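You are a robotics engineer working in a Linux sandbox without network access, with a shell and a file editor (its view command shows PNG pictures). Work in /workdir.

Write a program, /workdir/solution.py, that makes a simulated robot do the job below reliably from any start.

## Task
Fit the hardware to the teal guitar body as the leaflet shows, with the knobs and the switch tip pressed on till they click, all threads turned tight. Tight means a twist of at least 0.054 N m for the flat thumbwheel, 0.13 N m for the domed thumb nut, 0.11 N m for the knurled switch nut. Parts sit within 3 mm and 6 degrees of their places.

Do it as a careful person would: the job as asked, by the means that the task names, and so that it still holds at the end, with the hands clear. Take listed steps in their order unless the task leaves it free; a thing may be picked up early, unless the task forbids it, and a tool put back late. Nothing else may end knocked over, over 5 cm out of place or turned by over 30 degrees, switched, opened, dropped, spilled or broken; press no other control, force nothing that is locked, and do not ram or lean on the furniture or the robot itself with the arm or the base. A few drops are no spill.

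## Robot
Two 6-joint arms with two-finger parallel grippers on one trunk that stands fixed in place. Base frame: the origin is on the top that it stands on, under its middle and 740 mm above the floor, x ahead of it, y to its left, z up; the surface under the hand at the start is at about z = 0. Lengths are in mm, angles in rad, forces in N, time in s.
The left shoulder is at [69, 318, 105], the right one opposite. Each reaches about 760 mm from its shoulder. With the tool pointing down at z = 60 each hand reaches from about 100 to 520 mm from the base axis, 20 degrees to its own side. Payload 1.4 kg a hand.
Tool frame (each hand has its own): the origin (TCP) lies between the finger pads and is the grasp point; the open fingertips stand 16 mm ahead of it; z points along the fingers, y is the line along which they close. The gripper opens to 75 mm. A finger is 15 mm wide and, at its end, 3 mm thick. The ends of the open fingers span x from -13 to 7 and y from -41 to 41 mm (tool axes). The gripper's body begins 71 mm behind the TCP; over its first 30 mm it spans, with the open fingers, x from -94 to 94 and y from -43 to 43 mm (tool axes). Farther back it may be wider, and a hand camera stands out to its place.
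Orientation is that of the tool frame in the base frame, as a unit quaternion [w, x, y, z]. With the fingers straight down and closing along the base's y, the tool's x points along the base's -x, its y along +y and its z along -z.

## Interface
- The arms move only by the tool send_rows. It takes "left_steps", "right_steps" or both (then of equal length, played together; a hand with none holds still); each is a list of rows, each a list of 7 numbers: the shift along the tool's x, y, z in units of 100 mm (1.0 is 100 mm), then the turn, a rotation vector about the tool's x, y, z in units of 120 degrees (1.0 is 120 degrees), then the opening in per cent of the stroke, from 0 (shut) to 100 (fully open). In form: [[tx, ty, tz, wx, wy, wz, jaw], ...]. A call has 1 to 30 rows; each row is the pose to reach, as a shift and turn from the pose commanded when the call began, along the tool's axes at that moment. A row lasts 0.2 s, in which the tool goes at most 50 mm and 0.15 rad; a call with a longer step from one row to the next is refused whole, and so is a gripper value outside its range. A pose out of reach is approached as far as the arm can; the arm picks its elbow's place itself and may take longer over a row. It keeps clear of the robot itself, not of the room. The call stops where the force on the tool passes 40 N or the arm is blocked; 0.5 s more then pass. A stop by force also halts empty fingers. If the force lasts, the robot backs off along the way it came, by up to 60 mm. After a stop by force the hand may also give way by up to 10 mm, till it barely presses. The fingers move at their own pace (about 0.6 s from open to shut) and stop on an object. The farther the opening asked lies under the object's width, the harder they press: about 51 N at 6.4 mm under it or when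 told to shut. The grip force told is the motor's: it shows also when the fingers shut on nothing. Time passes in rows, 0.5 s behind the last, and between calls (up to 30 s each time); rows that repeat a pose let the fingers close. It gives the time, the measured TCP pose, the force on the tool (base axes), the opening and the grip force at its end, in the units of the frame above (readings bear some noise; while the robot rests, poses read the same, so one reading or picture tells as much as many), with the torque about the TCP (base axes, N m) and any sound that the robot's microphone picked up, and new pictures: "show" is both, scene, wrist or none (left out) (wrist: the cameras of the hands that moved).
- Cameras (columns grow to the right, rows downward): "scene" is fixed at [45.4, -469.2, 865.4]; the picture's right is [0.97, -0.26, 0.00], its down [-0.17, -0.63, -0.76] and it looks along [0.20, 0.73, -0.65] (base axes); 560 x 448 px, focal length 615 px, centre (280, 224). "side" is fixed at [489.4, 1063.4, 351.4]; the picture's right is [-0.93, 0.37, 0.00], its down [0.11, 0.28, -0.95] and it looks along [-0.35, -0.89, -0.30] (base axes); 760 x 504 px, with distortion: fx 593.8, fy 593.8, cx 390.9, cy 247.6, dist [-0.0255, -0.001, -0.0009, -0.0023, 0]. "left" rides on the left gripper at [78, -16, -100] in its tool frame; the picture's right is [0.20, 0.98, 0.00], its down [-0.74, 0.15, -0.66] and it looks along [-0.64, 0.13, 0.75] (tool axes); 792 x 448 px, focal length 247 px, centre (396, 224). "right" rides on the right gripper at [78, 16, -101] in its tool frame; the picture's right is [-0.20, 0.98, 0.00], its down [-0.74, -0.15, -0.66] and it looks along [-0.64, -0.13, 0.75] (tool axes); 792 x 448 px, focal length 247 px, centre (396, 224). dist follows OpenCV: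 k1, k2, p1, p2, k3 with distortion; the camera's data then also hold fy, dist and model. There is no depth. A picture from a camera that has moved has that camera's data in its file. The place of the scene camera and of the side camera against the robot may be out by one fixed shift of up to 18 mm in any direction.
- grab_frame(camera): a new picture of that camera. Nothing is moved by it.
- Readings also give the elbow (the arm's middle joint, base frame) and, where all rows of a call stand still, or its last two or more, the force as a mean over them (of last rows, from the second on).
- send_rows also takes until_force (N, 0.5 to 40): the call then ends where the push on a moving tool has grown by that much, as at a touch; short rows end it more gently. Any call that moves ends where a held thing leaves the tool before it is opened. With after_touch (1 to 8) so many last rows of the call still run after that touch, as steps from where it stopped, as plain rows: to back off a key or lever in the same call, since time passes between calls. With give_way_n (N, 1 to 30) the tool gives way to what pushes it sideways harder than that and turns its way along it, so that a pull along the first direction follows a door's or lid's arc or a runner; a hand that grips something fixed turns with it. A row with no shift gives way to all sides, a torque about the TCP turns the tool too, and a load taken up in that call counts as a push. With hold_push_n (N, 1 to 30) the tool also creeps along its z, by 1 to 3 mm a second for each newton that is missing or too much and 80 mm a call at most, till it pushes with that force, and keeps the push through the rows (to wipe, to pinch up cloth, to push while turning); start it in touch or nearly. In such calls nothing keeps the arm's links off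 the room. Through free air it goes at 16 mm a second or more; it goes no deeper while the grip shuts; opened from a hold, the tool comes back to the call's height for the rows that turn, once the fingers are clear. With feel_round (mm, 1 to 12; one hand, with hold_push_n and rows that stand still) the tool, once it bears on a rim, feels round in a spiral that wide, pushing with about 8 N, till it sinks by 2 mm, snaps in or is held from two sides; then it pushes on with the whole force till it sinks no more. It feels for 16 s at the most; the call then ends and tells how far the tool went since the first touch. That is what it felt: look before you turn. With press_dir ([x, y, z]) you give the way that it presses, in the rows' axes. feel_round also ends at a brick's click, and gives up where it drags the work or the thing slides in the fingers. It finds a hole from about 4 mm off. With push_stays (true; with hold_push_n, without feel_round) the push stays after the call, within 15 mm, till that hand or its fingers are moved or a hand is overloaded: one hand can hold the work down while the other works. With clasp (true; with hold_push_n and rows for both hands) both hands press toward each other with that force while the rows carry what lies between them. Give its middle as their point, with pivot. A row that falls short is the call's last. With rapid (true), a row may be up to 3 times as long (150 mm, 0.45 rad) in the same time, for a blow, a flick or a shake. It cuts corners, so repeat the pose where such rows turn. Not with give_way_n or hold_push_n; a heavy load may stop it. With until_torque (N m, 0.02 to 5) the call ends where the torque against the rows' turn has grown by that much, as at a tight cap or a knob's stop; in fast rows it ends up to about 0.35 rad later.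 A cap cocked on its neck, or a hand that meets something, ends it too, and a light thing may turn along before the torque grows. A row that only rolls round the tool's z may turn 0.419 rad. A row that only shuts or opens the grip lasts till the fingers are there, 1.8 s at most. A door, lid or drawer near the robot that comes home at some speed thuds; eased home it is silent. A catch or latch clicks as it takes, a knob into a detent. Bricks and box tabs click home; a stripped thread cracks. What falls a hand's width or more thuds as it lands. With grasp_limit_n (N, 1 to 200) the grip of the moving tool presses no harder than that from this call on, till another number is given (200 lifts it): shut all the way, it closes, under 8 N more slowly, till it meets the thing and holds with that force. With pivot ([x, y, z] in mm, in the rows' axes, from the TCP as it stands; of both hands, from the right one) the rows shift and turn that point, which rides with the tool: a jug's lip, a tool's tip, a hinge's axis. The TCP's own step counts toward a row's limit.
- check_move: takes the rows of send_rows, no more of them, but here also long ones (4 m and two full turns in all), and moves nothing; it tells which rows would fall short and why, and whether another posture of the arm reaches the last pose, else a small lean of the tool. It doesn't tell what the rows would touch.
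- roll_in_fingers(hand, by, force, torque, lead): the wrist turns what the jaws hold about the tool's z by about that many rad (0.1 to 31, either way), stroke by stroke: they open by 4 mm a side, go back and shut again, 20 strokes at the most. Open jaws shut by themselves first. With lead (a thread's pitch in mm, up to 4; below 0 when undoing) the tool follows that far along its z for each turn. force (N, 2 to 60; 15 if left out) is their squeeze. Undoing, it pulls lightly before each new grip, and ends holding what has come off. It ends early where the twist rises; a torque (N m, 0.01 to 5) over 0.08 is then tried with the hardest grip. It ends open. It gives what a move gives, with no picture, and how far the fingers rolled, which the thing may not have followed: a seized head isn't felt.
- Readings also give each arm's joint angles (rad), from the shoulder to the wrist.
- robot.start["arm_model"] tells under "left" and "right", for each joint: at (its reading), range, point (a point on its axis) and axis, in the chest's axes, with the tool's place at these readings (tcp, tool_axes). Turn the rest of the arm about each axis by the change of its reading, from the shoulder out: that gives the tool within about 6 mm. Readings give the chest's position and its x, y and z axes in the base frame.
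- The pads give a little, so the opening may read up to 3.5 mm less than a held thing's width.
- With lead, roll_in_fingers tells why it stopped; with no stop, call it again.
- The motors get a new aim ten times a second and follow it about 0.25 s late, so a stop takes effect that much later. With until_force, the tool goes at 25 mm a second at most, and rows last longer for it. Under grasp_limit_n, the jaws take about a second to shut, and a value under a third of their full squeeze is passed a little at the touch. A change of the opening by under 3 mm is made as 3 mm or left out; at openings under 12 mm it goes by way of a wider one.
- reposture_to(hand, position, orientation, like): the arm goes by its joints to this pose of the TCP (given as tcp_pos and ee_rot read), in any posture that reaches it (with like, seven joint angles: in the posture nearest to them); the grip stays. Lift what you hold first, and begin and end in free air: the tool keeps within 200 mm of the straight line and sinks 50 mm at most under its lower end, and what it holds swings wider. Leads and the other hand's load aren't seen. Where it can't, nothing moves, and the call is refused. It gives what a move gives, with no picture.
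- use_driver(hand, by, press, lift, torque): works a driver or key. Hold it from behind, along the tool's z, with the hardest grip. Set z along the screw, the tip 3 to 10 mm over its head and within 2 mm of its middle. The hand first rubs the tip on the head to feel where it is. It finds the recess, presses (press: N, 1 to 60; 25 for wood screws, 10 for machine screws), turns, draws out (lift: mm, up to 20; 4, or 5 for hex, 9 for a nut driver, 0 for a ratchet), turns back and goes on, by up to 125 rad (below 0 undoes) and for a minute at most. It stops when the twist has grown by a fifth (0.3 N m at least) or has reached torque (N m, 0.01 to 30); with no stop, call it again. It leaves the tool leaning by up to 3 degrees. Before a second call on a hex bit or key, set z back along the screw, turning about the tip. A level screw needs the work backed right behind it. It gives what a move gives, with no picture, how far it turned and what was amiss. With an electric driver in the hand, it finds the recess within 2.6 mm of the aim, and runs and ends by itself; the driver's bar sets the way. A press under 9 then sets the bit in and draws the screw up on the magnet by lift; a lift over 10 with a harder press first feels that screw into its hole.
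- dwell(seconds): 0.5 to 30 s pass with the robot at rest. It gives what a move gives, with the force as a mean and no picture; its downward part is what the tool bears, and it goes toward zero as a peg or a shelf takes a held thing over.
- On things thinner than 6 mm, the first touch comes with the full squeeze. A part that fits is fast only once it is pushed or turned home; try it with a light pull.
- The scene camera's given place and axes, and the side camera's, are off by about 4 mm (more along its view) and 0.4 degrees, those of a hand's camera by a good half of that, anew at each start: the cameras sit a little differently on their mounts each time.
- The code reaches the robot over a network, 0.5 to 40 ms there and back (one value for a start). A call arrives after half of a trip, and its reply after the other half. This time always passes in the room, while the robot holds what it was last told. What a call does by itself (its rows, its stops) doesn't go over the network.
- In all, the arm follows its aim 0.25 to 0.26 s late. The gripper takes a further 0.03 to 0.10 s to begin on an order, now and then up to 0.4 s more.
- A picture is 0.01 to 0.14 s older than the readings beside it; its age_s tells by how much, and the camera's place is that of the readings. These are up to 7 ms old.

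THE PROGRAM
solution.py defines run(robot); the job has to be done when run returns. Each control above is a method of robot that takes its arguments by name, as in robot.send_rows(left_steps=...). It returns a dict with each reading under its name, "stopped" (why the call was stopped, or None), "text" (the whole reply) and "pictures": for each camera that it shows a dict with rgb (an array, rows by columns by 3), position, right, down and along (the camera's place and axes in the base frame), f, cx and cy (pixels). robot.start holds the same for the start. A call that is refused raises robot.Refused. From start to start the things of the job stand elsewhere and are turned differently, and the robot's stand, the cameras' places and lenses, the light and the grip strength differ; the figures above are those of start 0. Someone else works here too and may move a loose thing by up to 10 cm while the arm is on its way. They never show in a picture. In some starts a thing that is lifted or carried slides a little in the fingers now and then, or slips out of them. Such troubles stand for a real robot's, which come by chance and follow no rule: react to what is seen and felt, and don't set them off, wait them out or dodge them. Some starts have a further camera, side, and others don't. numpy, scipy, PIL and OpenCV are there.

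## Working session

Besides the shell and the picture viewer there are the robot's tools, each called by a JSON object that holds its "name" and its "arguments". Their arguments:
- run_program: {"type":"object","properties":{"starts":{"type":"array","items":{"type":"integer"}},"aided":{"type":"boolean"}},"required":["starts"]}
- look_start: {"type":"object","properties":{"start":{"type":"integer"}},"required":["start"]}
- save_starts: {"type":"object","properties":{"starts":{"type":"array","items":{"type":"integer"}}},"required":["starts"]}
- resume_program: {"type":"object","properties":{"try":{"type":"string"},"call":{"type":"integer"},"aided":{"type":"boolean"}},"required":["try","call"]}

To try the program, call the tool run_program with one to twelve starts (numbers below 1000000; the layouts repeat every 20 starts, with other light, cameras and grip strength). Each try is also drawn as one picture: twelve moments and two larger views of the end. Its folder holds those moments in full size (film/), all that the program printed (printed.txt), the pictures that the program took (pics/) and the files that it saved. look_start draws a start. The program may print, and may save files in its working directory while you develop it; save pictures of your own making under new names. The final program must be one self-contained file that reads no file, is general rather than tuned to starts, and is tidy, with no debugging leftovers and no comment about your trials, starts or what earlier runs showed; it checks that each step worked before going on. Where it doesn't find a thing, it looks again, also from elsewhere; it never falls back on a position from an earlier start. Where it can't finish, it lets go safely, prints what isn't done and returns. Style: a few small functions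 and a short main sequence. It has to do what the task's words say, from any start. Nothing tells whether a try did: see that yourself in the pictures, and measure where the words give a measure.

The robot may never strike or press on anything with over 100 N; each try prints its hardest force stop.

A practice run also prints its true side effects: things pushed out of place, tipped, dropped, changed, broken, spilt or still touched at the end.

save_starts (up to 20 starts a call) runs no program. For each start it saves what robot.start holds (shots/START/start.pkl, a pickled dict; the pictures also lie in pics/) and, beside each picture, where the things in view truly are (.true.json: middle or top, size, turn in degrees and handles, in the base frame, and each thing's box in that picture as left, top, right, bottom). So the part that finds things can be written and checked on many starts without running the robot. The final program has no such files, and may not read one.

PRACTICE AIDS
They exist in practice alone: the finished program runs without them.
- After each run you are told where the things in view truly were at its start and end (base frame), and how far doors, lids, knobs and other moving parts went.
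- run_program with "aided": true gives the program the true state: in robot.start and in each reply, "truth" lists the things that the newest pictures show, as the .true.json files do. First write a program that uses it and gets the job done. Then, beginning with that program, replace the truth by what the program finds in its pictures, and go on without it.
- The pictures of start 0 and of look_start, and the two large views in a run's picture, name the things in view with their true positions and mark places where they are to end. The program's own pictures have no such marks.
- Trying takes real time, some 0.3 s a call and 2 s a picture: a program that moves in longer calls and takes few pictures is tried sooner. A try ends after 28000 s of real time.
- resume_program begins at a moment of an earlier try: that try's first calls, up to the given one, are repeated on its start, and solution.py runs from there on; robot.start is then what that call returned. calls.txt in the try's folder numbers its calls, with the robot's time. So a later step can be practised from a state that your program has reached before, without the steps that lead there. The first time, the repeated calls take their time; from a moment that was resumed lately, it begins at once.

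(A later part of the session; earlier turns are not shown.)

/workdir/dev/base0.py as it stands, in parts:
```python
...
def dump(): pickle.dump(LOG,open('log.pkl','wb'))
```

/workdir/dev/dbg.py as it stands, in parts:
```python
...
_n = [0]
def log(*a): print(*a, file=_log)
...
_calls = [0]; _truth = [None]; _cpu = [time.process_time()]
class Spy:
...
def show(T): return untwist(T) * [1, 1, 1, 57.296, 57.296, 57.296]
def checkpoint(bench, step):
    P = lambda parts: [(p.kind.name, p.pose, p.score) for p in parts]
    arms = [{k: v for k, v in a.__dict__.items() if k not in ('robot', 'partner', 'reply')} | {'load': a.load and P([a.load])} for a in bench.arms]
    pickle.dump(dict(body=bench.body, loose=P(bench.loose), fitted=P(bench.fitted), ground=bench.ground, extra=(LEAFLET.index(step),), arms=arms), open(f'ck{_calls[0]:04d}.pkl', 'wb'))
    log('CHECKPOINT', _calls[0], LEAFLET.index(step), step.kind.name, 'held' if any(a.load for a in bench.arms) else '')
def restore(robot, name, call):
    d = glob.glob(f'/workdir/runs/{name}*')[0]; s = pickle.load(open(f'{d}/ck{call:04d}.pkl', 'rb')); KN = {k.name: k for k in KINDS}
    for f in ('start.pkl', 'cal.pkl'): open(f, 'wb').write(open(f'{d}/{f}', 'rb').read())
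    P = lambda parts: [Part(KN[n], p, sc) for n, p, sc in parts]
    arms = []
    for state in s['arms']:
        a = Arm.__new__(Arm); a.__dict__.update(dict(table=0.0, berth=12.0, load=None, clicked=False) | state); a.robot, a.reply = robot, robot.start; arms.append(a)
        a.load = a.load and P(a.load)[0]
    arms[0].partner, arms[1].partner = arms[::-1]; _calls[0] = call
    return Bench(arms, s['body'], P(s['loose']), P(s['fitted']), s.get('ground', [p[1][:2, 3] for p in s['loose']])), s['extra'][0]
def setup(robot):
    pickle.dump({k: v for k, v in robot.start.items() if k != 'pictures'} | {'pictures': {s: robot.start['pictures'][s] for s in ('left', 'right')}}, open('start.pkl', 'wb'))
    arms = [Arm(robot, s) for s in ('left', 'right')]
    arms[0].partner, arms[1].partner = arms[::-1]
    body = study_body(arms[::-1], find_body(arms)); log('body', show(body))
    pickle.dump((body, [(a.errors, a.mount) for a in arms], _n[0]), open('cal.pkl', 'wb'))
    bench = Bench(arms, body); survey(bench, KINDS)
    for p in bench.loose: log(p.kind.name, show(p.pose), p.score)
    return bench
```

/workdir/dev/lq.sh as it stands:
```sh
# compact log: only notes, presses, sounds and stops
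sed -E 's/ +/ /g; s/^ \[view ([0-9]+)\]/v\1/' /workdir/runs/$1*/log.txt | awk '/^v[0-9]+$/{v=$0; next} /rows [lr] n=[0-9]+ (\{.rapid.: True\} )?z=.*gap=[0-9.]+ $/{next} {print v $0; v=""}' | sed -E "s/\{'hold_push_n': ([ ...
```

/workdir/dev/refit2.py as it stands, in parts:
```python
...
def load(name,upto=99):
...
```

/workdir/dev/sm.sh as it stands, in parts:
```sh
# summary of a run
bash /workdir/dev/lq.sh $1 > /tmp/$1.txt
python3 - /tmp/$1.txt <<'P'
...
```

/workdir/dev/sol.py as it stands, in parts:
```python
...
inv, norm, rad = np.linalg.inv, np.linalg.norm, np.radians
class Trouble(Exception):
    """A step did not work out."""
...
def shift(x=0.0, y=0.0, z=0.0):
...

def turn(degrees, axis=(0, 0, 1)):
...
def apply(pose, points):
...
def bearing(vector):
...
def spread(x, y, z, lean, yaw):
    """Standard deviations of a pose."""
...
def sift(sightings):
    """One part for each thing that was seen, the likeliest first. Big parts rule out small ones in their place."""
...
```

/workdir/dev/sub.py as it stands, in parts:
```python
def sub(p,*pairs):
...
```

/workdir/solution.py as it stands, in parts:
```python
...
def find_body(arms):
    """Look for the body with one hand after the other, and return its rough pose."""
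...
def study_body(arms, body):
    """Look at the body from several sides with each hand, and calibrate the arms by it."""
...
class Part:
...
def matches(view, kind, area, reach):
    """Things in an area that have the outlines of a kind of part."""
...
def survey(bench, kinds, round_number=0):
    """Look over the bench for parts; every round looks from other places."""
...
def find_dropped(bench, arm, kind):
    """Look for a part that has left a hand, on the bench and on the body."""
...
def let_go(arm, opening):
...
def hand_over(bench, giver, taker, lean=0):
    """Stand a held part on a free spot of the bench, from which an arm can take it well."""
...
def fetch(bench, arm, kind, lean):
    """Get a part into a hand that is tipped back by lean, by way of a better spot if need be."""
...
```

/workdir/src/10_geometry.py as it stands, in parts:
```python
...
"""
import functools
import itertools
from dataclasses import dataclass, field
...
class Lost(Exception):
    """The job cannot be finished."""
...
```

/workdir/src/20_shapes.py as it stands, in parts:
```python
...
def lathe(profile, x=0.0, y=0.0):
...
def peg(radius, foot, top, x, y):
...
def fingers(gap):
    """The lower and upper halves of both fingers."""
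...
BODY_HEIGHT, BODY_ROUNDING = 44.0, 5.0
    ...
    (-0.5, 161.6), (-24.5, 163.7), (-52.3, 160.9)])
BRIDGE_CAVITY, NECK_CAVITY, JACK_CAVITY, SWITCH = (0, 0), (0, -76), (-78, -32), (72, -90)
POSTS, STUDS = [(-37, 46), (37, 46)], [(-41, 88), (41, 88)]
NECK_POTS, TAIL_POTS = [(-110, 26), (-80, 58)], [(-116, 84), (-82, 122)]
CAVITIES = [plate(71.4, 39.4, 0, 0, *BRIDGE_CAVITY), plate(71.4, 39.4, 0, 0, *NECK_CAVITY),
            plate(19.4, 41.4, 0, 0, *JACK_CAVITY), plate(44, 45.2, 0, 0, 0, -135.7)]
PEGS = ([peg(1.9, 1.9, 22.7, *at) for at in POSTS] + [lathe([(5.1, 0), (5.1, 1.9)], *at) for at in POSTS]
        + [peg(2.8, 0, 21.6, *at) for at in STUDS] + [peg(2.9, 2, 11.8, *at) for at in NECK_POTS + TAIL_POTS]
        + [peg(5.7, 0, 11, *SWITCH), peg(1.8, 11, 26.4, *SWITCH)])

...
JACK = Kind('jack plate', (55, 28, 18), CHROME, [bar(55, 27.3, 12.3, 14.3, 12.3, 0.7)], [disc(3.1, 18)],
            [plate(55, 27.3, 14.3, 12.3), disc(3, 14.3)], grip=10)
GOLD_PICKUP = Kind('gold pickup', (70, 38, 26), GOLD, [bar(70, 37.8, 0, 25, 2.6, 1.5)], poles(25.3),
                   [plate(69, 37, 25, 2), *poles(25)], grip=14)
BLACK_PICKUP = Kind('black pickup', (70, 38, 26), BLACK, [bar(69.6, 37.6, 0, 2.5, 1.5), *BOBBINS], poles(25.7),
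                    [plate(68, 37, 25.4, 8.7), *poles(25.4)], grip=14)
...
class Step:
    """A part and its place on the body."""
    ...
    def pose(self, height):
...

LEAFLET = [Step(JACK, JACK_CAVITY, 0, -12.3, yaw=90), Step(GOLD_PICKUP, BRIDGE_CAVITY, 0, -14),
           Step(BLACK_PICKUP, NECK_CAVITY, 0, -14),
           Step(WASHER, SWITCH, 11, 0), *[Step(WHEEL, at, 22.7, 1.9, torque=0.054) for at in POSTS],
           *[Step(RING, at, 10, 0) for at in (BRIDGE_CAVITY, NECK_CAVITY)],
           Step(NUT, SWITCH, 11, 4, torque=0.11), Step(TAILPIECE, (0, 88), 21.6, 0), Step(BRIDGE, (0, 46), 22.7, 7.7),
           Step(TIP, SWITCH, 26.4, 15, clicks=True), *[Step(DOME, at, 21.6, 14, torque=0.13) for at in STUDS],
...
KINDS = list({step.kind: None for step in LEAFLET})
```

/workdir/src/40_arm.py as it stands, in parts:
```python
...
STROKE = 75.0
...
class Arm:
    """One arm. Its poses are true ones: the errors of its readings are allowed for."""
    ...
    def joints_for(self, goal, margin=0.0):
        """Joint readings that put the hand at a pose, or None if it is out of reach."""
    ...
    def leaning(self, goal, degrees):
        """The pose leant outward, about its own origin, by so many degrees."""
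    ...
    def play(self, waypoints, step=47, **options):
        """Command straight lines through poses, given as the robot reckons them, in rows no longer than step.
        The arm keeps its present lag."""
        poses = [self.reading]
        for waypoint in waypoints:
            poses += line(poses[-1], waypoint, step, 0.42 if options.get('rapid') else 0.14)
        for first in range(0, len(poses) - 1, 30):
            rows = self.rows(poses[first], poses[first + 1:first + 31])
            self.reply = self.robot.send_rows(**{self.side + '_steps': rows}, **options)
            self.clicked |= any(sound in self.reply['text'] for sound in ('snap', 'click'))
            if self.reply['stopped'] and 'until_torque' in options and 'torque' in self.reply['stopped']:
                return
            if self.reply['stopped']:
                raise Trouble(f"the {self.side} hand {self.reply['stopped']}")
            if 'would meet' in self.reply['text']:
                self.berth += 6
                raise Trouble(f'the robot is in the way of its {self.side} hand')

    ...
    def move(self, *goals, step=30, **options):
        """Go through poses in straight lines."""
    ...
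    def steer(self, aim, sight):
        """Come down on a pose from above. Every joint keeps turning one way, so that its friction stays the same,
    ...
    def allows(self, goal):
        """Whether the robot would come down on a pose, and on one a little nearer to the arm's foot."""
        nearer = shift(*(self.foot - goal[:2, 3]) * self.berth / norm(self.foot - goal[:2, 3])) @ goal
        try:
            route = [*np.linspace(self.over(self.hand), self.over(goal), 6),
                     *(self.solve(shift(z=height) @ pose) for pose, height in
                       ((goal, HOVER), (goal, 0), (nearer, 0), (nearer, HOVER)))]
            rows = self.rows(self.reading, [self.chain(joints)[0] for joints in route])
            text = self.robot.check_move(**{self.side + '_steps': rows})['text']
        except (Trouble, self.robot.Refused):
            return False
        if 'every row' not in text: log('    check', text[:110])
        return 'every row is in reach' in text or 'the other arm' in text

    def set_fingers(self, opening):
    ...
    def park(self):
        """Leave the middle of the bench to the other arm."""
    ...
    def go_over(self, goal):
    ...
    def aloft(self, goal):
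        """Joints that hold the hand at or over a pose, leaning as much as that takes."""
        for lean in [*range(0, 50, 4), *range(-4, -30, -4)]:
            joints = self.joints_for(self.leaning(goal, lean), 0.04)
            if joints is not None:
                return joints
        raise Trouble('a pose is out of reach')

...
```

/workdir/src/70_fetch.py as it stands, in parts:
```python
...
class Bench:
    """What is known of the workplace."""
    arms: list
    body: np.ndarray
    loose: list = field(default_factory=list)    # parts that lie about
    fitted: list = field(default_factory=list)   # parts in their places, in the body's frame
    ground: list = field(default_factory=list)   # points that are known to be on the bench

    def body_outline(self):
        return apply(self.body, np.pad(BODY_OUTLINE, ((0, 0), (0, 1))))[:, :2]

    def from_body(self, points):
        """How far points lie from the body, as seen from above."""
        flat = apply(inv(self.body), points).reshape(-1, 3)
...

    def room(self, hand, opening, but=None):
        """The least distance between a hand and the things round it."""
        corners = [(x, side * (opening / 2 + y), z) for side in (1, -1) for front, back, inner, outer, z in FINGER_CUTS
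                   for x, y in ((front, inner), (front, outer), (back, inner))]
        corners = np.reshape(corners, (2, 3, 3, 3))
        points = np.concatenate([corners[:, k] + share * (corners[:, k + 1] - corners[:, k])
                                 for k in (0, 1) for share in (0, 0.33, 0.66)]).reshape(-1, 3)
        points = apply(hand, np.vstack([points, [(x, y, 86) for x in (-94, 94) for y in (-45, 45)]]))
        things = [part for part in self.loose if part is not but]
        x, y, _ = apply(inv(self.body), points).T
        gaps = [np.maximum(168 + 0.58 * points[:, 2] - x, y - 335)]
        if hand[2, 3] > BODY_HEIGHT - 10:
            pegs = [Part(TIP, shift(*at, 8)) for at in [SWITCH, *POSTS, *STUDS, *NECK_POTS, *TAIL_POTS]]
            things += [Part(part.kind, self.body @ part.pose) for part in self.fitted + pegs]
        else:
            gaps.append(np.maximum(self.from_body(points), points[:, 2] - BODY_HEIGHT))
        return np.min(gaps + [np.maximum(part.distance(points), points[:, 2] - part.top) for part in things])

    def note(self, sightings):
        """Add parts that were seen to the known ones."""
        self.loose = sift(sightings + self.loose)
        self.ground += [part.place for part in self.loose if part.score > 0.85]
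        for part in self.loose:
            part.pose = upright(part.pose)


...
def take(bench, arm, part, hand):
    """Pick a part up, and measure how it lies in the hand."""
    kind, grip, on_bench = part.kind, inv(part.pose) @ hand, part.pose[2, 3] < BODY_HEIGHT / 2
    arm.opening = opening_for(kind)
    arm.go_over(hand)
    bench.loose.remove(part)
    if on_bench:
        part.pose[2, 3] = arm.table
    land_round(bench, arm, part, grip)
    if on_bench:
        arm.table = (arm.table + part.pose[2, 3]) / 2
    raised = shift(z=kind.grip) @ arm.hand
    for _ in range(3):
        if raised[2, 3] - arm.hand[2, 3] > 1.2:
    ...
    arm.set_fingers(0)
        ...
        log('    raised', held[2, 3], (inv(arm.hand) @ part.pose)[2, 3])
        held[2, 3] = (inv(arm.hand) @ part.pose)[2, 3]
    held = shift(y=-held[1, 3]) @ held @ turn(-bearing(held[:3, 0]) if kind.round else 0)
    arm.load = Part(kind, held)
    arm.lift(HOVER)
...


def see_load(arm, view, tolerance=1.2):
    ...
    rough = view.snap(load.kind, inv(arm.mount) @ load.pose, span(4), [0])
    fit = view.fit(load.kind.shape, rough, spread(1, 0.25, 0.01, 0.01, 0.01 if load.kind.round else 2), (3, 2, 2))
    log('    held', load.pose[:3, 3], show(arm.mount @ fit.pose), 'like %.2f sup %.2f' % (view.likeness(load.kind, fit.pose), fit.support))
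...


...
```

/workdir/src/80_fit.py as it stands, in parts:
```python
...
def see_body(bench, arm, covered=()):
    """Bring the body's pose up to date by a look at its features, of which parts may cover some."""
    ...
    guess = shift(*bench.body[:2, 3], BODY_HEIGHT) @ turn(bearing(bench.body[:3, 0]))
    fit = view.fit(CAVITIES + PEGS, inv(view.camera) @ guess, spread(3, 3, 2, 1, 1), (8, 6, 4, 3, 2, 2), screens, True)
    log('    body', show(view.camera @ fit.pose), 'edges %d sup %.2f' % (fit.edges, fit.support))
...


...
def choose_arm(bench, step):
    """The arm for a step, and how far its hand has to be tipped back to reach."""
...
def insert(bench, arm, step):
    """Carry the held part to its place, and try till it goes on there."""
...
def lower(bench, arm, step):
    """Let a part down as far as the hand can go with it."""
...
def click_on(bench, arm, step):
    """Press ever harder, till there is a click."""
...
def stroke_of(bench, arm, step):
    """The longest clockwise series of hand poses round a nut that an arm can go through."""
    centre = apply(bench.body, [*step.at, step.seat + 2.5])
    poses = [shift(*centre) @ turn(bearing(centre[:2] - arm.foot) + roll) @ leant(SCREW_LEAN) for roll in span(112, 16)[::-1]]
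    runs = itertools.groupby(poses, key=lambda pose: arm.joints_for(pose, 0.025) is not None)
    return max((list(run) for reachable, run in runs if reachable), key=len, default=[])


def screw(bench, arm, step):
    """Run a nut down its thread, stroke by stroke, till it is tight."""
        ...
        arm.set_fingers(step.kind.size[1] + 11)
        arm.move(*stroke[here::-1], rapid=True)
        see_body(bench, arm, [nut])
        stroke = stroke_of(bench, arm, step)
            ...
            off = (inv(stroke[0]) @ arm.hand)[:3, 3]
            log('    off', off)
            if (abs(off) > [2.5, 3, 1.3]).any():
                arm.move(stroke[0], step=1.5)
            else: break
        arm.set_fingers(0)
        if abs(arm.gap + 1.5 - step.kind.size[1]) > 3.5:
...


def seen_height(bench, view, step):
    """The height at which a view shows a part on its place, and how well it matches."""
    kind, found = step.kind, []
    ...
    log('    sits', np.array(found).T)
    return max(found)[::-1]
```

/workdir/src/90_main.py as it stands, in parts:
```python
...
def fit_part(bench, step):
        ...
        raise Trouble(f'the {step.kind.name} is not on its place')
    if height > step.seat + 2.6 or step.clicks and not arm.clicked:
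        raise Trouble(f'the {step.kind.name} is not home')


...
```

```bash
cd /workdir; ls dev | tr '\n' ' '; python3 - <<'E'
import json,glob
for s in range(20):
    th={}
    for f in glob.glob(f'shots/{s}/pics/*.true.json'):
        for t in json.load(open(f))['things']: th[(t['name'],*t['centre'])]=t
    others=sorted({(t['name'],tuple(round(c) for c in t['centre']),round(t['yaw'])) for t in th.values() if not any(w in t['name'] for w in ('pickup','bridge','tailp','jack','washer','thumb','knob'))})
    far=sorted([(round(t['centre'][0]),round(t['centre'][1]),t['name'][:9]) for t in th.values() if t['centre'][0]>440 and any(w in t['name'] for w in ('pickup','bridge','tailp','jack','washer','thumb','knob'))],key=lambda a:a[1])
    print(s,others[:3],far[:3])
E
```

```text
base0.py body0.pkl body0.py build.py bundle.py cover.pkl cover.py cover2.py crops.py crops2.py dbg.py det1.pkl det1.py det2.pkl det2.py det3.py det4.py det5.pkl det5.py dims.py e_feel.py e_mech.py e_res.py e_screw.py e_servo.py e_strip.py e_survey.py eng.py exp_fric.py feat.py fing.pkl finger.py finger2.py fingermask.py fric.py geo.py held.py kcal.py kin.py lg.sh lq.sh mask0.npy mont.py ov.py ovb.py reach.py rect.py refit.py refit2.py rep.py res.sh rim0.py rim1.py rim2.py rim3.py rim4.py sheet.py sm.sh sol.py steps.py sub.py t1.py t2.py t3.py t4.py t5.py tr.py vw.py 0 [] [(455, 327, 'cream pic'), (441, 422, 'jack plat'), (495, 496, 'saddle br')]
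1 [] [(448, 229, 'cream pic'), (463, 357, 'tailpiece')]
2 [] [(467, 128, 'cream pic'), (489, 291, 'tailpiece')]
3 [] [(511, 465, 'tailpiece')]
4 [] [(453, 217, 'cream pic'), (527, 359, 'tailpiece')]
5 [] [(526, 447, 'tailpiece')]
6 [] [(456, 107, 'cream pic'), (479, 303, 'tailpiece')]
7 [] [(462, 114, 'cream pic'), (569, 272, 'tailpiece'), (482, 302, 'saddle br')]
8 [] [(443, 316, 'cream pic'), (449, 461, 'saddle br'), (525, 463, 'tailpiece')]
9 [] [(456, 161, 'cream pic'), (463, 274, 'tailpiece'), (520, 275, 'saddle br')]
10 [] [(469, 323, 'cream pic'), (474, 486, 'tailpiece')]
11 [] [(466, 359, 'cream pic'), (543, 452, 'tailpiece'), (479, 500, 'saddle br')]
12 [] [(463, 147, 'cream pic'), (481, 265, 'saddle br'), (548, 297, 'tailpiece')]
13 [] [(474, 318, 'cream pic'), (476, 449, 'saddle br'), (591, 473, 'tailpiece')]
14 [] [(451, 132, 'cream pic'), (598, 269, 'tailpiece'), (499, 271, 'saddle br')]
15 [] [(459, 418, 'cream pic'), (483, 598, 'tailpiece')]
16 [] [(467, 317, 'cream pic'), (474, 466, 'saddle br'), (527, 496, 'tailpiece')]
17 [] [(447, 155, 'cream pic'), (490, 293, 'tailpiece')]
18 [] [(467, 132, 'cream pic'), (555, 258, 'tailpiece'), (475, 293, 'saddle br')]
19 [] [(462, 393, 'cream pic'), (503, 580, 'tailpiece')]
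```

```bash
cd /workdir; grep -h "check " runs/026*/log.txt runs/025*/log.txt | grep "at its end" | sed -E 's/short by.*//' | sort | uniq -c | sort -rn | head;  grep -c "check " runs/026*/log.txt runs/025*/log.txt; grep -h "check " runs/026*/log.txt | grep "robot's body" | sed -E 's/short by.*//' | sort | uniq -c | sort -rn | head; grep -n "TROUBLE\|CHECKP\|check " runs/026_start46/log.txt | sed -E 's/short by.*//' | awk '{$1=""; print}' | uniq -c | cut -c1-170 | head -80
```

```text
    328     check left hand would fall short: row 1, 2, 3 (row 1: joint 4 at its end (1 is at the shoulder); 
     38     check left hand would fall short: row 1, 2, 3 (row 1: joint 6 at its end (1 is at the shoulder); 
      2     check left hand would fall short: row 5, 6, 7, 8, 9, 10 (row 5: joint 6 at its end (1 is at the shoulder); 
      1     check left hand would fall short: row 6, 7, 8, 9, 10 (row 6: joint 6 at its end (1 is at the shoulder); 
runs/026_start46/log.txt:31
runs/026_start53/log.txt:12
runs/025_start43/log.txt:134
runs/025_start47/log.txt:1104
     13     check left hand would fall short: row 7, 8, 9, 10 (row 7: the arm would meet the robot's body; 
      2     check left hand would fall short: row 8, 9, 10 (row 8: the arm would meet the robot's body; 
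      1     check right hand would fall short: row 9, 10 (row 9: the arm would meet the robot's body; 
      1     check right hand would fall short: row 8, 9 (row 8: the arm would meet the robot's body; 
      1     check left hand would fall short: row 9 (row 9: the arm would meet the robot's body; 
      1  54 0 jack plate
      1  check right hand would fall short: row 4, 5, 6, 7, 8, 9, 10 (row 4: the arm would meet the other arm;
      1  94 0 jack plate held
      1  119 1 gold pickup
      1  134 1 gold pickup held
      1  150 2 black pickup
      1  165 2 black pickup held
      1  181 3 washer
      1  check right hand would fall short: row 4, 5, 6, 7, 8, 9, 10 (row 4: the arm would meet the other arm;
      1  216 3 washer held
      1  232 4 thumbwheel
      1  check right hand would fall short: row 5, 6, 7, 8, 9, 10 (row 5: the arm would meet the other arm;
      1  266 4 thumbwheel held
      1  336 5 thumbwheel
      1  check right hand would fall short: row 6, 7, 8, 9, 10 (row 6: the arm would meet the other arm;
      1  371 5 thumbwheel held
      1  424 6 ring
      1  check right hand would fall short: row 6 (row 6: the arm would meet the other arm;
      1  check right hand would fall short: row 5, 6, 7, 8, 9, 10 (row 5: the arm would meet the other arm;
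      1  458 6 ring held
      1  473 7 ring
      2  check right hand would fall short: row 5, 6, 7, 8, 9, 10 (row 5: the arm would meet the other arm;
      1  507 7 ring held
      1  523 8 switch nut
      1  check right hand would fall short: row 4, 5, 6, 7, 8, 9, 10 (row 4: the arm would meet the other arm;
      1  557 8 switch nut held
      1  636 9 tailpiece
      1  check left hand would fall short: row 6, 7, 8, 9, 10 (row 6: joint 6 at its end (1 is at the shoulder);
      1  check right hand would fall short: row 5, 6, 7, 8, 9, 10 (row 5: the arm would meet the other arm;
      1  673 9 tailpiece held
      1  689 10 bridge
      1  check right hand would fall short: row 4, 5, 6, 7, 8, 9, 10 (row 4: the arm would meet the other arm;
      1  723 10 bridge held
      1  739 11 switch tip
      1  751 11 switch tip held
      1  770 12 domed nut
      1  check right hand would fall short: row 5, 6, 7, 8, 9, 10 (row 5: the arm would meet the other arm;
      1  805 12 domed nut held
      1  the domed nut slid in the fingers
      1  846 12 domed nut held
      1  the domed nut came off
      4  a pose is out of reach
      1  915 13 domed nut
      2  check left hand would fall short: row 7, 8, 9, 10 (row 7: the arm would meet the robot's body;
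      1  check left hand would fall short: row 6, 7, 8, 9, 10 (row 6: the arm would meet the other arm;
      1  a pose is out of reach
      2  check left hand would fall short: row 7, 8, 9, 10 (row 7: the arm would meet the robot's body;
      1  check left hand would fall short: row 6, 7, 8, 9, 10 (row 6: the arm would meet the other arm;
      1  a pose is out of reach
      2  check left hand would fall short: row 7, 8, 9, 10 (row 7: the arm would meet the robot's body;
      1  check left hand would fall short: row 6, 7, 8, 9, 10 (row 6: the arm would meet the other arm;
      1  a pose is out of reach
      2  check left hand would fall short: row 7, 8, 9, 10 (row 7: the arm would meet the robot's body;
      1  check left hand would fall short: row 6, 7, 8, 9, 10 (row 6: the arm would meet the other arm;
      1  a pose is out of reach
      2  check left hand would fall short: row 7, 8, 9, 10 (row 7: the arm would meet the robot's body;
      1  check left hand would fall short: row 6, 7, 8, 9, 10 (row 6: the arm would meet the other arm;
      1  a pose is out of reach
      2  check left hand would fall short: row 7, 8, 9, 10 (row 7: the arm would meet the robot's body;
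      1  check left hand would fall short: row 6, 7, 8, 9, 10 (row 6: the arm would meet the other arm;
      1  a pose is out of reach
      1  933 14 orange knob
      6  a pose is out of reach
      1  939 15 orange knob
      6  a pose is out of reach
      1  945 16 black knob
      6  a pose is out of reach
      1  951 17 black knob
      6  a pose is out of reach
```

```bash
cd /workdir; cat dev/sub.py; grep -h -B1 "turned" runs/026*/log.txt | grep -v "^--" | grep -A1 "stopped" | grep -v "^--" | cut -c1-220 | head -40
```

```text
def sub(p,*pairs):
    p='/workdir/src/'+p if '/' not in p else p
    s=open(p).read()
    for a,b in pairs:
        assert s.count(a)==1,(p,a,s.count(a))
        s=s.replace(a,b)
    open(p,'w').write(s)
  #328 t=377.1 rows r n=14 {'rapid': True, 'until_torque': 0.13640000000000002} z=62.7 Fz=1.2 gap=19.3 stopped in row 14 (right hand): the torque grew by the amount asked
    turned 206.66587670368796 1097.3287692345527 [-0.03, -0.01, -0.09] [  1.28   0.45   5.39  -5.43 -11.68 -56.24]
  #333 t=383.6 rows r n=14 {'rapid': True, 'until_torque': 0.13640000000000002} z=62.1 Fz=-0.3 gap=19.6 stopped in row 2 (right hand): the torque grew by the amount asked
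    turned 7.734930234266114 1105.0636994688189 [-0.12, 0.11, -0.07] [ -0.01   0.13   3.98  14.39  -4.63 143.84]
  #416 t=494.1 rows r n=14 {'rapid': True, 'until_torque': 0.13640000000000002} z=61.8 Fz=0.8 gap=19.3 stopped in row 14 (right hand): the torque grew by the amount asked
    turned 212.73922933207467 1104.6626290122272 [0.08, -0.09, -0.09] [  0.75   0.32   3.84  -7.26 -11.11 -68.72]
  #421 t=500.6 rows r n=14 {'rapid': True, 'until_torque': 0.13640000000000002} z=63.6 Fz=-1.3 gap=19.5 stopped in row 3 (right hand): the torque grew by the amount asked
    turned 12.605071492878109 1117.2677005051053 [-0.03, 0.0, -0.07] [  0.06   0.11   5.21  13.57  -5.88 132.38]
  #627 t=749.5 rows r n=14 {'rapid': True, 'until_torque': 0.22600000000000003} z=63.2 Fz=0.0 gap=18.3 stopped in row 4 (right hand): the torque grew by the amount asked
    turned 43.20101775286407 2047.9803429156143 [0.04, 0.1, -0.14] [ -0.48  -1.08   5.58   8.23 -10.14  80.98]
  #633 t=755.0 rows r n=14 {'rapid': True, 'until_torque': 0.22600000000000003} z=64.2 Fz=-0.4 gap=18.1 stopped in row 3 (right hand): the torque grew by the amount asked
    turned 16.615776058793877 2064.596118974408 [0.08, -0.05, -0.09] [  0.53  -1.01   6.85  10.41  -8.45 107.35]
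  #460 t=473.5 rows l n=14 {'rapid': True, 'until_torque': 0.13640000000000002} z=61.0 Fz=0.5 gap=19.5 stopped in row 13 (left hand): the torque grew by the amount asked
    turned 186.84153699216145 1077.332542184487 [-0.09, -0.11, -0.05] [  -1.59   -0.92    4.52  -13.05   -8.18 -111.28]
  #465 t=479.8 rows l n=14 {'rapid': True, 'until_torque': 0.13640000000000002} z=61.1 Fz=0.3 gap=19.5 stopped in row 2 (left hand): the torque grew by the amount asked
    turned 7.505747116213785 1084.8382893007008 [0.16, 0.23, -0.1] [-0.68 -1.1   4.71  6.49 -9.98 69.01]
  #525 t=554.5 rows l n=14 {'rapid': True, 'until_torque': 0.13640000000000002} z=60.4 Fz=0.1 gap=19.2 stopped in row 13 (left hand): the torque grew by the amount asked
    turned 187.47179056680537 1079.2805986879318 [0.05, -0.09, -0.06] [  -0.46    0.84    4.4   -12.16   -9.06 -105.36]
  #530 t=560.7 rows l n=14 {'rapid': True, 'until_torque': 0.13640000000000002} z=61.2 Fz=-0.2 gap=19.5 stopped in row 3 (left hand): the torque grew by the amount asked
    turned 9.625690958197838 1088.9062896461296 [0.03, 0.02, -0.01] [ 0.38 -0.06  5.23  6.92 -9.67 73.45]
  #749 t=837.3 rows r n=14 {'rapid': True, 'until_torque': 0.22600000000000003} z=67.3 Fz=-2.5 gap=18.3 stopped in row 4 (right hand): the torque grew by the amount asked
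    turned 39.018425848409066 2047.2927935614575 [0.03, -0.07, -0.24] [  0.28   1.19   7.11  10.97  -8.4  111.05]
  #755 t=842.8 rows r n=14 {'rapid': True, 'until_torque': 0.22600000000000003} z=66.8 Fz=-0.9 gap=18.3 stopped in row 2 (right hand): the torque grew by the amount asked
    turned 9.453803619658585 2056.746597181116 [-0.12, 0.01, -0.1] [  0.73  -0.68   6.83  14.3   -5.62 139.7 ]
```

```bash
cd /workdir; cp -r src src_v5; cd dev; cat > /tmp/p1.py <<'E'
import sys; sys.path.insert(0,'/workdir/dev')
from sub import sub
sub('20_shapes.py',
("""        + [peg(2.8, 0, 21.6, *at) for at in STUDS] + [peg(2.9, 2, 11.8, *at) for at in NECK_POTS + TAIL_POTS]
        + [peg(5.7, 0, 11, *SWITCH), peg(1.8, 11, 26.4, *SWITCH)])""",
"""        + [peg(2.9, 2, 11.8, *at) for at in POTS] + [lathe([(4.7, 0), (4.7, 2)], *at) for at in POTS]
        + [peg(2.8, 0, 21.6, *at) for at in STUDS] + [peg(5.7, 0, 11, *SWITCH), peg(1.8, 11, 26.4, *SWITCH)])"""),
("""NECK_POTS, TAIL_POTS = [(-110, 26), (-80, 58)], [(-116, 84), (-82, 122)]
""","""NECK_POTS, TAIL_POTS = [(-110, 26), (-80, 58)], [(-116, 84), (-82, 122)]
POTS = NECK_POTS + TAIL_POTS
"""),
("""Step(GOLD_PICKUP, BRIDGE_CAVITY, 0, -14),
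           Step(BLACK_PICKUP, NECK_CAVITY, 0, -14),""","""Step(GOLD_PICKUP, BRIDGE_CAVITY, 0, -12.5),
           Step(BLACK_PICKUP, NECK_CAVITY, 0, -12.5),"""))
sub('40_arm.py',
("""        nearer = shift(""","""        if not self.partner.load:
            self.partner.park()
        nearer = shift("""),
("""        \"\"\"Joints that hold the hand at or over a pose, leaning as much as that takes.\"\"\"
        for lean in [*range(0, 50, 4), *range(-4, -30, -4)]:
            joints = self.joints_for(self.leaning(goal, lean), 0.04)
            if joints is not None:
                return joints
""","""        \"\"\"Joints that hold the hand at a pose, leaning and rolling as much as that takes.\"\"\"
        for lean in [*range(0, 60, 4), *range(-4, -30, -4)]:
            joints = self.joints_for(self.leaning(goal, lean), np.r_[[0.04] * 5, -2])
            if joints is not None:
                return np.clip(joints, self.limits[:, 0] + 0.04, self.limits[:, 1] - 0.04)
"""))
sub('70_fetch.py',
("""    body: np.ndarray
""","""    body: np.ndarray
    leaflet: np.ndarray                          # the left end of its foot; it leans back along x
"""),
("""    def room(self, hand, opening, but=None):""","""    def from_leaflet(self, points):
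        x, y, z = apply(inv(self.leaflet), points).T
        return np.maximum(0.58 * z - x, y)

    def room(self, hand, opening, but=None):"""),
("""        x, y, _ = apply(inv(self.body), points).T
        gaps = [np.maximum(168 + 0.58 * points[:, 2] - x, y - 335)]
""","""        gaps = [self.from_leaflet(points)]
"""),
("*STUDS, *NECK_POTS, *TAIL_POTS]]","*STUDS, *POTS]]"),
("""        self.loose = sift(sightings + self.loose)
""","""        self.loose = sift([part for part in sightings if self.from_leaflet(part.pose[:3, 3]) > 15
                           and self.from_body(part.pose[:3, 3]) > 0] + self.loose)
"""),
("""        held[2, 3] = (inv(arm.hand) @ part.pose)[2, 3]
    held = shift(y=-held[1, 3]) @ held @ turn(-bearing(held[:3, 0]) if kind.round else 0)
""","""        held[2, 3] = (inv(arm.hand) @ part.pose)[2, 3] - 0.6
    askew = bearing(held[:3, 0]) if kind.round else (bearing(held[:3, 0]) + 90) % 180 - 90
    held = shift(y=-held[1, 3]) @ held @ turn(-askew)
"""),
("spread(1, 0.25, 0.01, 0.01, 0.01 if load.kind.round else 2)","spread(1, 0.25, 0.01, 0.01, 0.01 if load.kind.round else 0.4)"))
sub('80_fit.py',
("spread(3, 3, 2, 1, 1), (8, 6","spread(3, 3, 1.5, 0.5, 1), (8, 6"),
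("[*step.at, step.seat + 2.5])","[*step.at, step.seat + 0.3 * step.kind.size[2] + 0.7])"),
("""        arm.move(*stroke[here::-1], rapid=True)
""","""        arm.move(*[shift(z=3) @ pose for pose in stroke[here:0:-1]], stroke[0], rapid=True)
"""),
("""            log('    off', off)
""","""            log('    off', off)
            if norm(off[:2]) > 7:
                raise Trouble(f'the fingers have strayed from the {step.kind.name}')
"""))
sub('90_main.py',("step.seat + 2.6 or","step.seat + 3 or"))
sub('/workdir/dev/dbg.py',
("bench = Bench(arms, body);","bench = Bench(arms, body, body @ shift(168, 335, -BODY_HEIGHT));"),
("return Bench(arms, s['body'], P","return Bench(arms, s['body'], s.get('leaflet', s['body'] @ shift(168, 335, -BODY_HEIGHT)), P"),
("dict(body=bench.body, loose","dict(body=bench.body, leaflet=bench.leaflet, loose"))
E
python3 /tmp/p1.py; grep -h " off \[" ../runs/026*/log.txt | awk 'NF<=6' | sed 's/[][]/ /g' | awk 'NF==4{d=sqrt($2*$2+$3*$3); h[int(d)]++; z[int($4+10.5)-10]++} END{for(k in h)print "xy",k,h[k]; for(k in z)print "z",k,z[k]}' | sort -k1,1 -k2,2n
```

```text
xy 0 31
xy 1 32
xy 2 12
xy 3 4
xy 4 3
xy 19 1
xy 22 1
xy 27 1
z -3 6
z -2 6
z -1 19
z 0 22
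z 1 20
z 2 8
z 5 1
z 6 2
z 8 1
```

```bash
cd /workdir/dev; cat > ../src/90_main.py <<'E'


# ------------------------------------------------------------------ the job

def is_on(bench, step):
    return len(bench.fitted) > LEAFLET.index(step)


def put_on(bench, arm, step):
    """Put the held part on its place and make it fast there."""
    insert(bench, arm, step)
    bench.fitted.append(Part(step.kind, step.pose(step.seat)))
    try:
        if not step.starts_on_top:
            lower(bench, arm, step)
        if step.clicks:
            click_on(bench, arm, step)
        if step.torque:
            screw(bench, arm, step)
    finally:
        let_go(arm, step.kind.size[1] + 9)


def inspect(bench, arm, step):
    """The height at which a part stands on its place. A doubtful look is repeated from other sides."""
    looks = [seen_height(bench, see_body(bench, arm), step)]
    for roll in (50, -50):
        match, height = looks[-1]
        if match > 0.6 and height < step.seat + 3:
            return height
        place = apply(bench.body, [*step.at, 0])[:2]
        arm.go_over(shift(*place) @ turn(bearing(place - arm.foot) + roll))
        looks.append(seen_height(bench, see_body(bench, arm), step))
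    match, height = max(looks)
    if match < 0.5:
        bench.fitted.pop()
        find_dropped(bench, arm, step.kind)
        raise Trouble(f'the {step.kind.name} is not on its place')
    return height


def fit_part(bench, step):
    """Do one step of the leaflet, or what is left of it, and check it."""
    arm, lean = choose_arm(bench, step)
    log('    arm', arm.side, lean)
    if is_on(bench, step):
        arm.go_over(stroke_of(bench, arm, step)[0])
        inspect(bench, arm, step)
        (screw_again if step.torque else press_home)(bench, arm, step)
    else:
        if not arm.load:
            fetch(bench, arm, step.kind, lean)
            checkpoint(bench, step)
        put_on(bench, arm, step)
    if inspect(bench, arm, step) > step.seat + 3 or step.clicks and not arm.clicked:
        raise Trouble(f'the {step.kind.name} is not home')


def free_hands(bench):
    """Stand on the bench what a hand still holds, and open the fingers."""
    for arm in bench.arms:
        if arm.load:
            arm.set_fingers(0)
        if arm.load and arm.gap > arm.load.kind.size[1] - 6:
            hand_over(bench, arm, arm)
        elif arm.load:
            kind, arm.load, arm.opening = arm.load.kind, None, STROKE
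            find_dropped(bench, arm, kind)
        elif arm.opening == 0:
            let_go(arm, min(arm.gap + 9, STROKE))


def persist(action, tries):
    """Do something, and begin it anew as long as it runs into trouble."""
    for _ in range(tries):
        try:
            return action()
        except Trouble as trouble:
            log('TROUBLE', trouble)
            reason = trouble
    raise Lost(reason)


def do_step(bench, step):
    free_hands(bench)
    fit_part(bench, step)


def set_up(arms):
    """Find the body, the leaflet behind it and the parts."""
    body = study_body(arms[::-1], find_body(arms))
    bench = Bench(arms, body, body @ LEAFLET_FOOT)
    calibrated(bench)
    survey(bench, KINDS)
    return bench


def withdraw(arms, bench):
    """Put down what is still held, and take the hands clear."""
    with contextlib.suppress(Lost):
        if bench:
            persist(lambda: free_hands(bench), 3)
    for arm in arms:
        with contextlib.suppress(Lost):
            persist(arm.rise, 3)


def run(robot):
    arms = [Arm(robot, 'left'), Arm(robot, 'right')]
    arms[0].partner, arms[1].partner = arms[::-1]
    bench, to_do = None, list(LEAFLET)
    try:
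        bench = persist(lambda: set_up(arms), 2)
        while to_do:
            checkpoint(bench, to_do[0])
            persist(lambda: do_step(bench, to_do[0]), 8)
            to_do.pop(0)
    except Lost as reason:
        print(f'Stopped because {reason}. Not fitted:', ', '.join(step.kind.name for step in to_do))
    withdraw(arms, bench)
E
cat > /tmp/p1.py <<'E'
import sys; sys.path.insert(0,'/workdir/dev')
from sub import sub
sub('10_geometry.py',("import functools\n","import contextlib\nimport functools\n"))
sub('20_shapes.py',("BRIDGE_CAVITY, NECK_CAVITY, JACK","LEAFLET_FOOT = shift(168, 335, -BODY_HEIGHT)\nBRIDGE_CAVITY, NECK_CAVITY, JACK"))
sub('40_arm.py',
("""            self.reply = self.robot.send_rows(**{self.side + '_steps': rows}, **options)
""","""            try:
                self.reply = self.robot.send_rows(**{self.side + '_steps': rows}, **options)
            except self.robot.Refused as refusal:
                raise Trouble(f'a move was refused: {refusal}')
"""))
sub('80_fit.py',
("""    return max((list(run) for reachable, run in runs if reachable), key=len, default=[])
""","""    stroke = max((list(run) for reachable, run in runs if reachable), key=len, default=[])
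    if len(stroke) < 4:
        raise Trouble(f'the place of the {step.kind.name} is out of reach')
    return stroke
"""),
("""            if (abs(off) > [2.5, 3, 1.3]).any():
                arm.move(stroke[0], step=1.5)
            else: break
""","""            if (abs(off) < [2.5, 3, 1.3]).all():
                break
            arm.move(stroke[0], step=1.5)
"""),
("""def seen_height(bench, view, step):
    \"\"\"The height at which a view shows a part on its place, and how well it matches.\"\"\"""","""def screw_again(bench, arm, step):
    \"\"\"Come down round a nut that is on its thread, and screw it tight.\"\"\"
    arm.opening = step.kind.size[1] + 11
    arm.go_over(stroke_of(bench, arm, step)[0])
    see_body(bench, arm)
    arm.steer(lambda: stroke_of(bench, arm, step)[0], lambda: see_body(bench, arm))
    screw(bench, arm, step)
    let_go(arm, step.kind.size[1] + 9)


def seen_height(bench, view, step):
    \"\"\"How well a view shows a part on its place, and at what height.\"\"\""""),
("    return max(found)[::-1]\n","    return max(found)\n"))
E
python3 /tmp/p1.py
cat >> dbg.py <<'E'
def calibrated(bench):
    robot = bench.arms[0].robot; log('body', show(bench.body))
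    pickle.dump({k: v for k, v in robot.start.items() if k != 'pictures'} | {'pictures': {s: robot.start['pictures'][s] for s in ('left', 'right')}}, open('start.pkl', 'wb'))
    pickle.dump((bench.body, [(a.errors, a.mount) for a in bench.arms], _n[0]), open('cal.pkl', 'wb'))
E
python3 - <<'E'
s=open('dbg.py').read()
i=s.index('def setup(robot)');j=s.index('def calibrated')
s=s[:i]+s[j:]
s=s.replace("""    log('CHECKPOINT', _calls[0]""","""    if step is LEAFLET[0] and not any(a.load for a in bench.arms):
        for p in bench.loose: log(p.kind.name, show(p.pose), p.score)
    log('CHECKPOINT', _calls[0]""")
open('dbg.py','w').write(s)
E
cat > e_mech.py <<'E'
_run = run
def run(robot):
    try: _run(Spy(robot))
    except Exception: log(traceback.format_exc()); print('CRASH')
E
cat > e_res.py <<'E'
def run(robot):
    robot = Spy(robot)
    bench, k = restore(robot, RUN, CALL)
    try:
        if any(arm.load for arm in bench.arms):
            try: fit_part(bench, LEAFLET[k])
            except Trouble as trouble: log('TROUBLE', trouble); persist(lambda: do_step(bench, LEAFLET[k]), 8)
            k += 1
        for step in LEAFLET[k:UPTO]:
            checkpoint(bench, step)
            persist(lambda: do_step(bench, step), 8)
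    except Exception: log(traceback.format_exc())
E
python3 build.py dbg.py e_mech.py; python3 -m pyflakes ../solution.py 2>&1 | head
```

```text
python3.13: No module named pyflakes
```

{"name": "run_program", "arguments": {"starts": [66,73]}}

```text
start 66: the program ran to its end; ended at 1486 s after 1220 calls; force stops 0; side effects: none; picture: runs/027_start66/film.png
truly, at the start (base frame, mm): open black pickup middle [134.0, 38.0, 13.0], turned 11.0 degrees; cream pickup ring middle [382.0, 134.0, 4.0], turned -2.0 degrees; covered gold pickup middle [283.0, 89.0, 13.0], turned 14.0 degrees; cream pickup ring middle [456.0, 107.0, 4.0], turned 6.0 degrees; saddle bridge middle [423.0, 253.0, 7.0], turned 2.0 degrees; tailpiece middle [479.0, 303.0, 7.0], turned -15.0 degrees; jack plate middle [374.0, 326.0, 9.0], turned -106.0 degrees; cream switch washer middle [320.0, 164.0, 2.0], turned -96.0 degrees; flat thumbwheel middle [267.0, 346.0, 3.0], turned -105.0 degrees; domed thumb nut middle [385.0, 261.0, 7.0], turned -90.0 degrees; flat thumbwheel middle [270.0, 180.0, 3.0], turned -92.0 degrees; domed thumb nut middle [147.0, 215.0, 7.0], turned -120.0 degrees; black knob middle [245.0, 266.0, 8.0], turned -122.0 degrees; black knob middle [297.0, 296.0, 8.0], turned -70.0 degrees; orange knob middle [102.0, 135.0, 8.0], turned -68.0 degrees; orange knob middle [201.0, 192.0, 8.0], turned -74.0 degrees
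truly, at the end (base frame, mm): open black pickup middle [345.0, -211.0, 42.0], turned -90.0 degrees; cream pickup ring middle [345.0, -136.0, 47.0], turned -90.0 degrees; covered gold pickup middle [344.0, -136.0, 42.0], turned -90.0 degrees; cream pickup ring middle [345.0, -212.0, 47.0], turned -90.0 degrees; saddle bridge middle [346.0, -89.0, 58.0], turned 90.0 degrees; tailpiece middle [345.0, -48.0, 50.0], turned 90.0 degrees; jack plate middle [267.0, -167.0, 40.0], turned -92.0 degrees; cream switch washer middle [417.0, -225.0, 45.0], turned 147.0 degrees; flat thumbwheel middle [308.0, -89.0, 48.0], turned 168.0 degrees; domed thumb nut middle [304.0, -47.0, 63.0], turned -104.0 degrees; flat thumbwheel middle [382.0, -89.0, 48.0], turned -144.0 degrees; domed thumb nut middle [386.0, -47.0, 63.0], turned 64.0 degrees; black knob middle [263.0, -13.0, 52.0], turned 98.0 degrees; black knob middle [229.0, -51.0, 52.0], turned -22.0 degrees; orange knob middle [265.0, -77.0, 52.0], turned 41.0 degrees; orange knob middle [235.0, -109.0, 52.0], turned 5.0 degrees

start 73: the program ran to its end; ended at 930 s after 752 calls; force stops 0; side effects: humbucker leaflet was pushed out of place; picture: runs/027_start73/film.png
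truly, at the start (base frame, mm): open black pickup middle [148.0, 227.0, 13.0], turned 12.0 degrees; cream pickup ring middle [377.0, 322.0, 4.0], turned -11.0 degrees; covered gold pickup middle [261.0, 321.0, 13.0], turned 0.0 degrees; cream pickup ring middle [474.0, 318.0, 4.0], turned -1.0 degrees; saddle bridge middle [476.0, 449.0, 7.0], turned -19.0 degrees; tailpiece middle [591.0, 473.0, 7.0], turned 10.0 degrees; jack plate middle [369.0, 520.0, 9.0], turned -85.0 degrees; cream switch washer middle [301.0, 425.0, 2.0], turned -92.0 degrees; flat thumbwheel middle [147.0, 397.0, 3.0], turned -101.0 degrees; domed thumb nut middle [261.0, 511.0, 7.0], turned -60.0 degrees; flat thumbwheel middle [178.0, 471.0, 3.0], turned -75.0 degrees; domed thumb nut middle [313.0, 367.0, 7.0], turned -75.0 degrees; black knob middle [423.0, 522.0, 8.0], turned -119.0 degrees; black knob middle [310.0, 503.0, 8.0], turned -104.0 degrees; orange knob middle [171.0, 319.0, 8.0], turned -87.0 degrees; orange knob middle [240.0, 419.0, 8.0], turned -100.0 degrees
truly, at the end (base frame, mm): open black pickup middle [343.0, -12.0, 42.0], turned -90.0 degrees; cream pickup ring middle [344.0, 65.0, 47.0], turned -90.0 degrees; covered gold pickup middle [343.0, 64.0, 42.0], turned -90.0 degrees; cream pickup ring middle [344.0, -11.0, 47.0], turned -90.0 degrees; saddle bridge middle [476.0, 449.0, 7.0], turned -19.0 degrees; tailpiece middle [371.0, 191.0, 52.0], turned -163.0 degrees; jack plate middle [265.0, 33.0, 40.0], turned -91.0 degrees; cream switch washer middle [415.0, -27.0, 45.0], turned 94.0 degrees; flat thumbwheel middle [381.0, 109.0, 48.0], turned 71.0 degrees; domed thumb nut middle [261.0, 511.0, 7.0], turned -60.0 degrees; flat thumbwheel middle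 [307.0, 110.0, 48.0], turned 98.0 degrees; domed thumb nut middle [313.0, 367.0, 7.0], turned -75.0 degrees; black knob middle [423.0, 522.0, 8.0], turned -119.0 degrees; black knob middle [310.0, 503.0, 8.0], turned -104.0 degrees; orange knob middle [171.0, 319.0, 8.0], turned -87.0 degrees; orange knob middle [240.0, 419.0, 8.0], turned -100.0 degrees
Stopped because the tailpiece was not found. Not fitted: tailpiece, bridge, switch tip, domed nut, domed nut, orange knob, orange knob, black knob, black knob
```

```bash
cd /workdir; bash dev/sm.sh 027_start66 | cut -c1-330;  bash dev/sm.sh 027_start73 | cut -c1-400
```

```text
33:54 0 jack plate r0 . [44 the jack plate is no longer where it was] r0 . AT(0.5 0.2 0.1) AT(0.2 -0.1 -7.7) sits 0.96@-10.9 
114:195 1 gold pickup r0 . AT(-0.0 -0.7 -8.6) sits 0.92@-13.2 
140:226 2 black pickup r0 . AT(1.0 -0.5 -7.6) sits 0.88@-11.5 
166:257 3 washer r0 . . AT(0.3 0.2 3.8) sits 0.86@0.8 
197:308 4 thumbwheel r0 . . AT(-0.5 -0.1 14.9) tight@1087 sits 0.64@3.0 
258:395 5 thumbwheel r0 . . AT(0.2 0.8 17.7) tight@1098 sits 0.77@2.9 
321:485 6 ring r0 . . AT(-0.1 -0.7 1.9) sits 0.97@1.1 
349:535 7 ring r0 . . AT(0.3 -0.8 1.0) sits 0.97@1.1 
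378:585 8 switch nut r0 . . AT(0.2 0.0 9.4) pull(9.73>9.72) tight@2065 sits 0.93@5.1 
456:695 9 tailpiece r0 . . AT(0.9 -0.6 14.6) sits 0.86@1.0 
487:747 10 bridge r0 . . AT(0.7 0.4 17.0) sits 0.83@8.2 
517:798 11 switch tip r0 . AT(0.3 -0.2 24.0) snap sits 0.91@16.9 
548:830 12 domed nut r0 . . AT(0.2 0.5 20.5) pull(20.13>20.21) tight@2058 sits 0.75@14.6 
629:943 13 domed nut r12.0 . . AT(0.2 0.4 20.5) pull(20.45>20.48) tight@2062 sits 0.80@15.7 
720:1067 14 orange knob l0 . AT(0.1 0.3 4.2) [749 a move was refused: 35 is not a number from 1 to 30] l0 sits 0.95@0.7 snap sits 0.97@1.2 
771:1120 15 orange knob l0 . AT(0.1 -0.6 3.6) snap sits 0.95@1.2 
803:1155 16 black knob l0 . AT(-0.3 -0.4 3.9) snap sits 0.90@0.8 
834:1187 17 black knob l0 . AT(-0.5 0.6 5.8) snap sits 0.91@0.6

34:52 0 jack plate l0 . [50 the jack plate slid in the fingers] l0 [60 the jack plate is out of reach] l0 . AT(-1.1 -0.6 0.2) AT(0.8 0.3 -8.7) sits 0.97@-13.8 
104:153 1 gold pickup l0 . AT(-0.4 0.5 -9.0) sits 0.95@-11.9 
130:184 2 black pickup r0 [135 the black pickup is no longer where it was] r0 . . AT(0.1 0.4 -8.0) sits 0.87@-12.0 
181:271 3 washer r0 . . AT(-0.1 0.0 3.6) sits 0.85@-0.7 
212:322 4 thumbwheel l0 . AT(0.1 0.8 15.0) tight@1085 sits 0.79@2.3 
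267:388 5 thumbwheel l0 . AT(-0.4 0.2 16.0) tight@1086 sits 0.75@2.3 
322:453 6 ring l0 . AT(-0.5 1.7 1.9) sits 0.94@1.6 
344:481 7 ring r0 . . AT(0.2 0.7 4.9) sits 0.97@0.5 
374:531 8 switch nut r12.0 . . AT(-0.0 0.3 9.7) pull(9.5>9.5) tight@2055 sits 0.85@5.3 
460:649 9 tailpiece l0 . [471 the tailpiece slid in the fingers] [474 the left hand stopped in row 12 (left hand): the held thing ] v172 dropped [] v173 dropped [] v174 dropped [] l0
```

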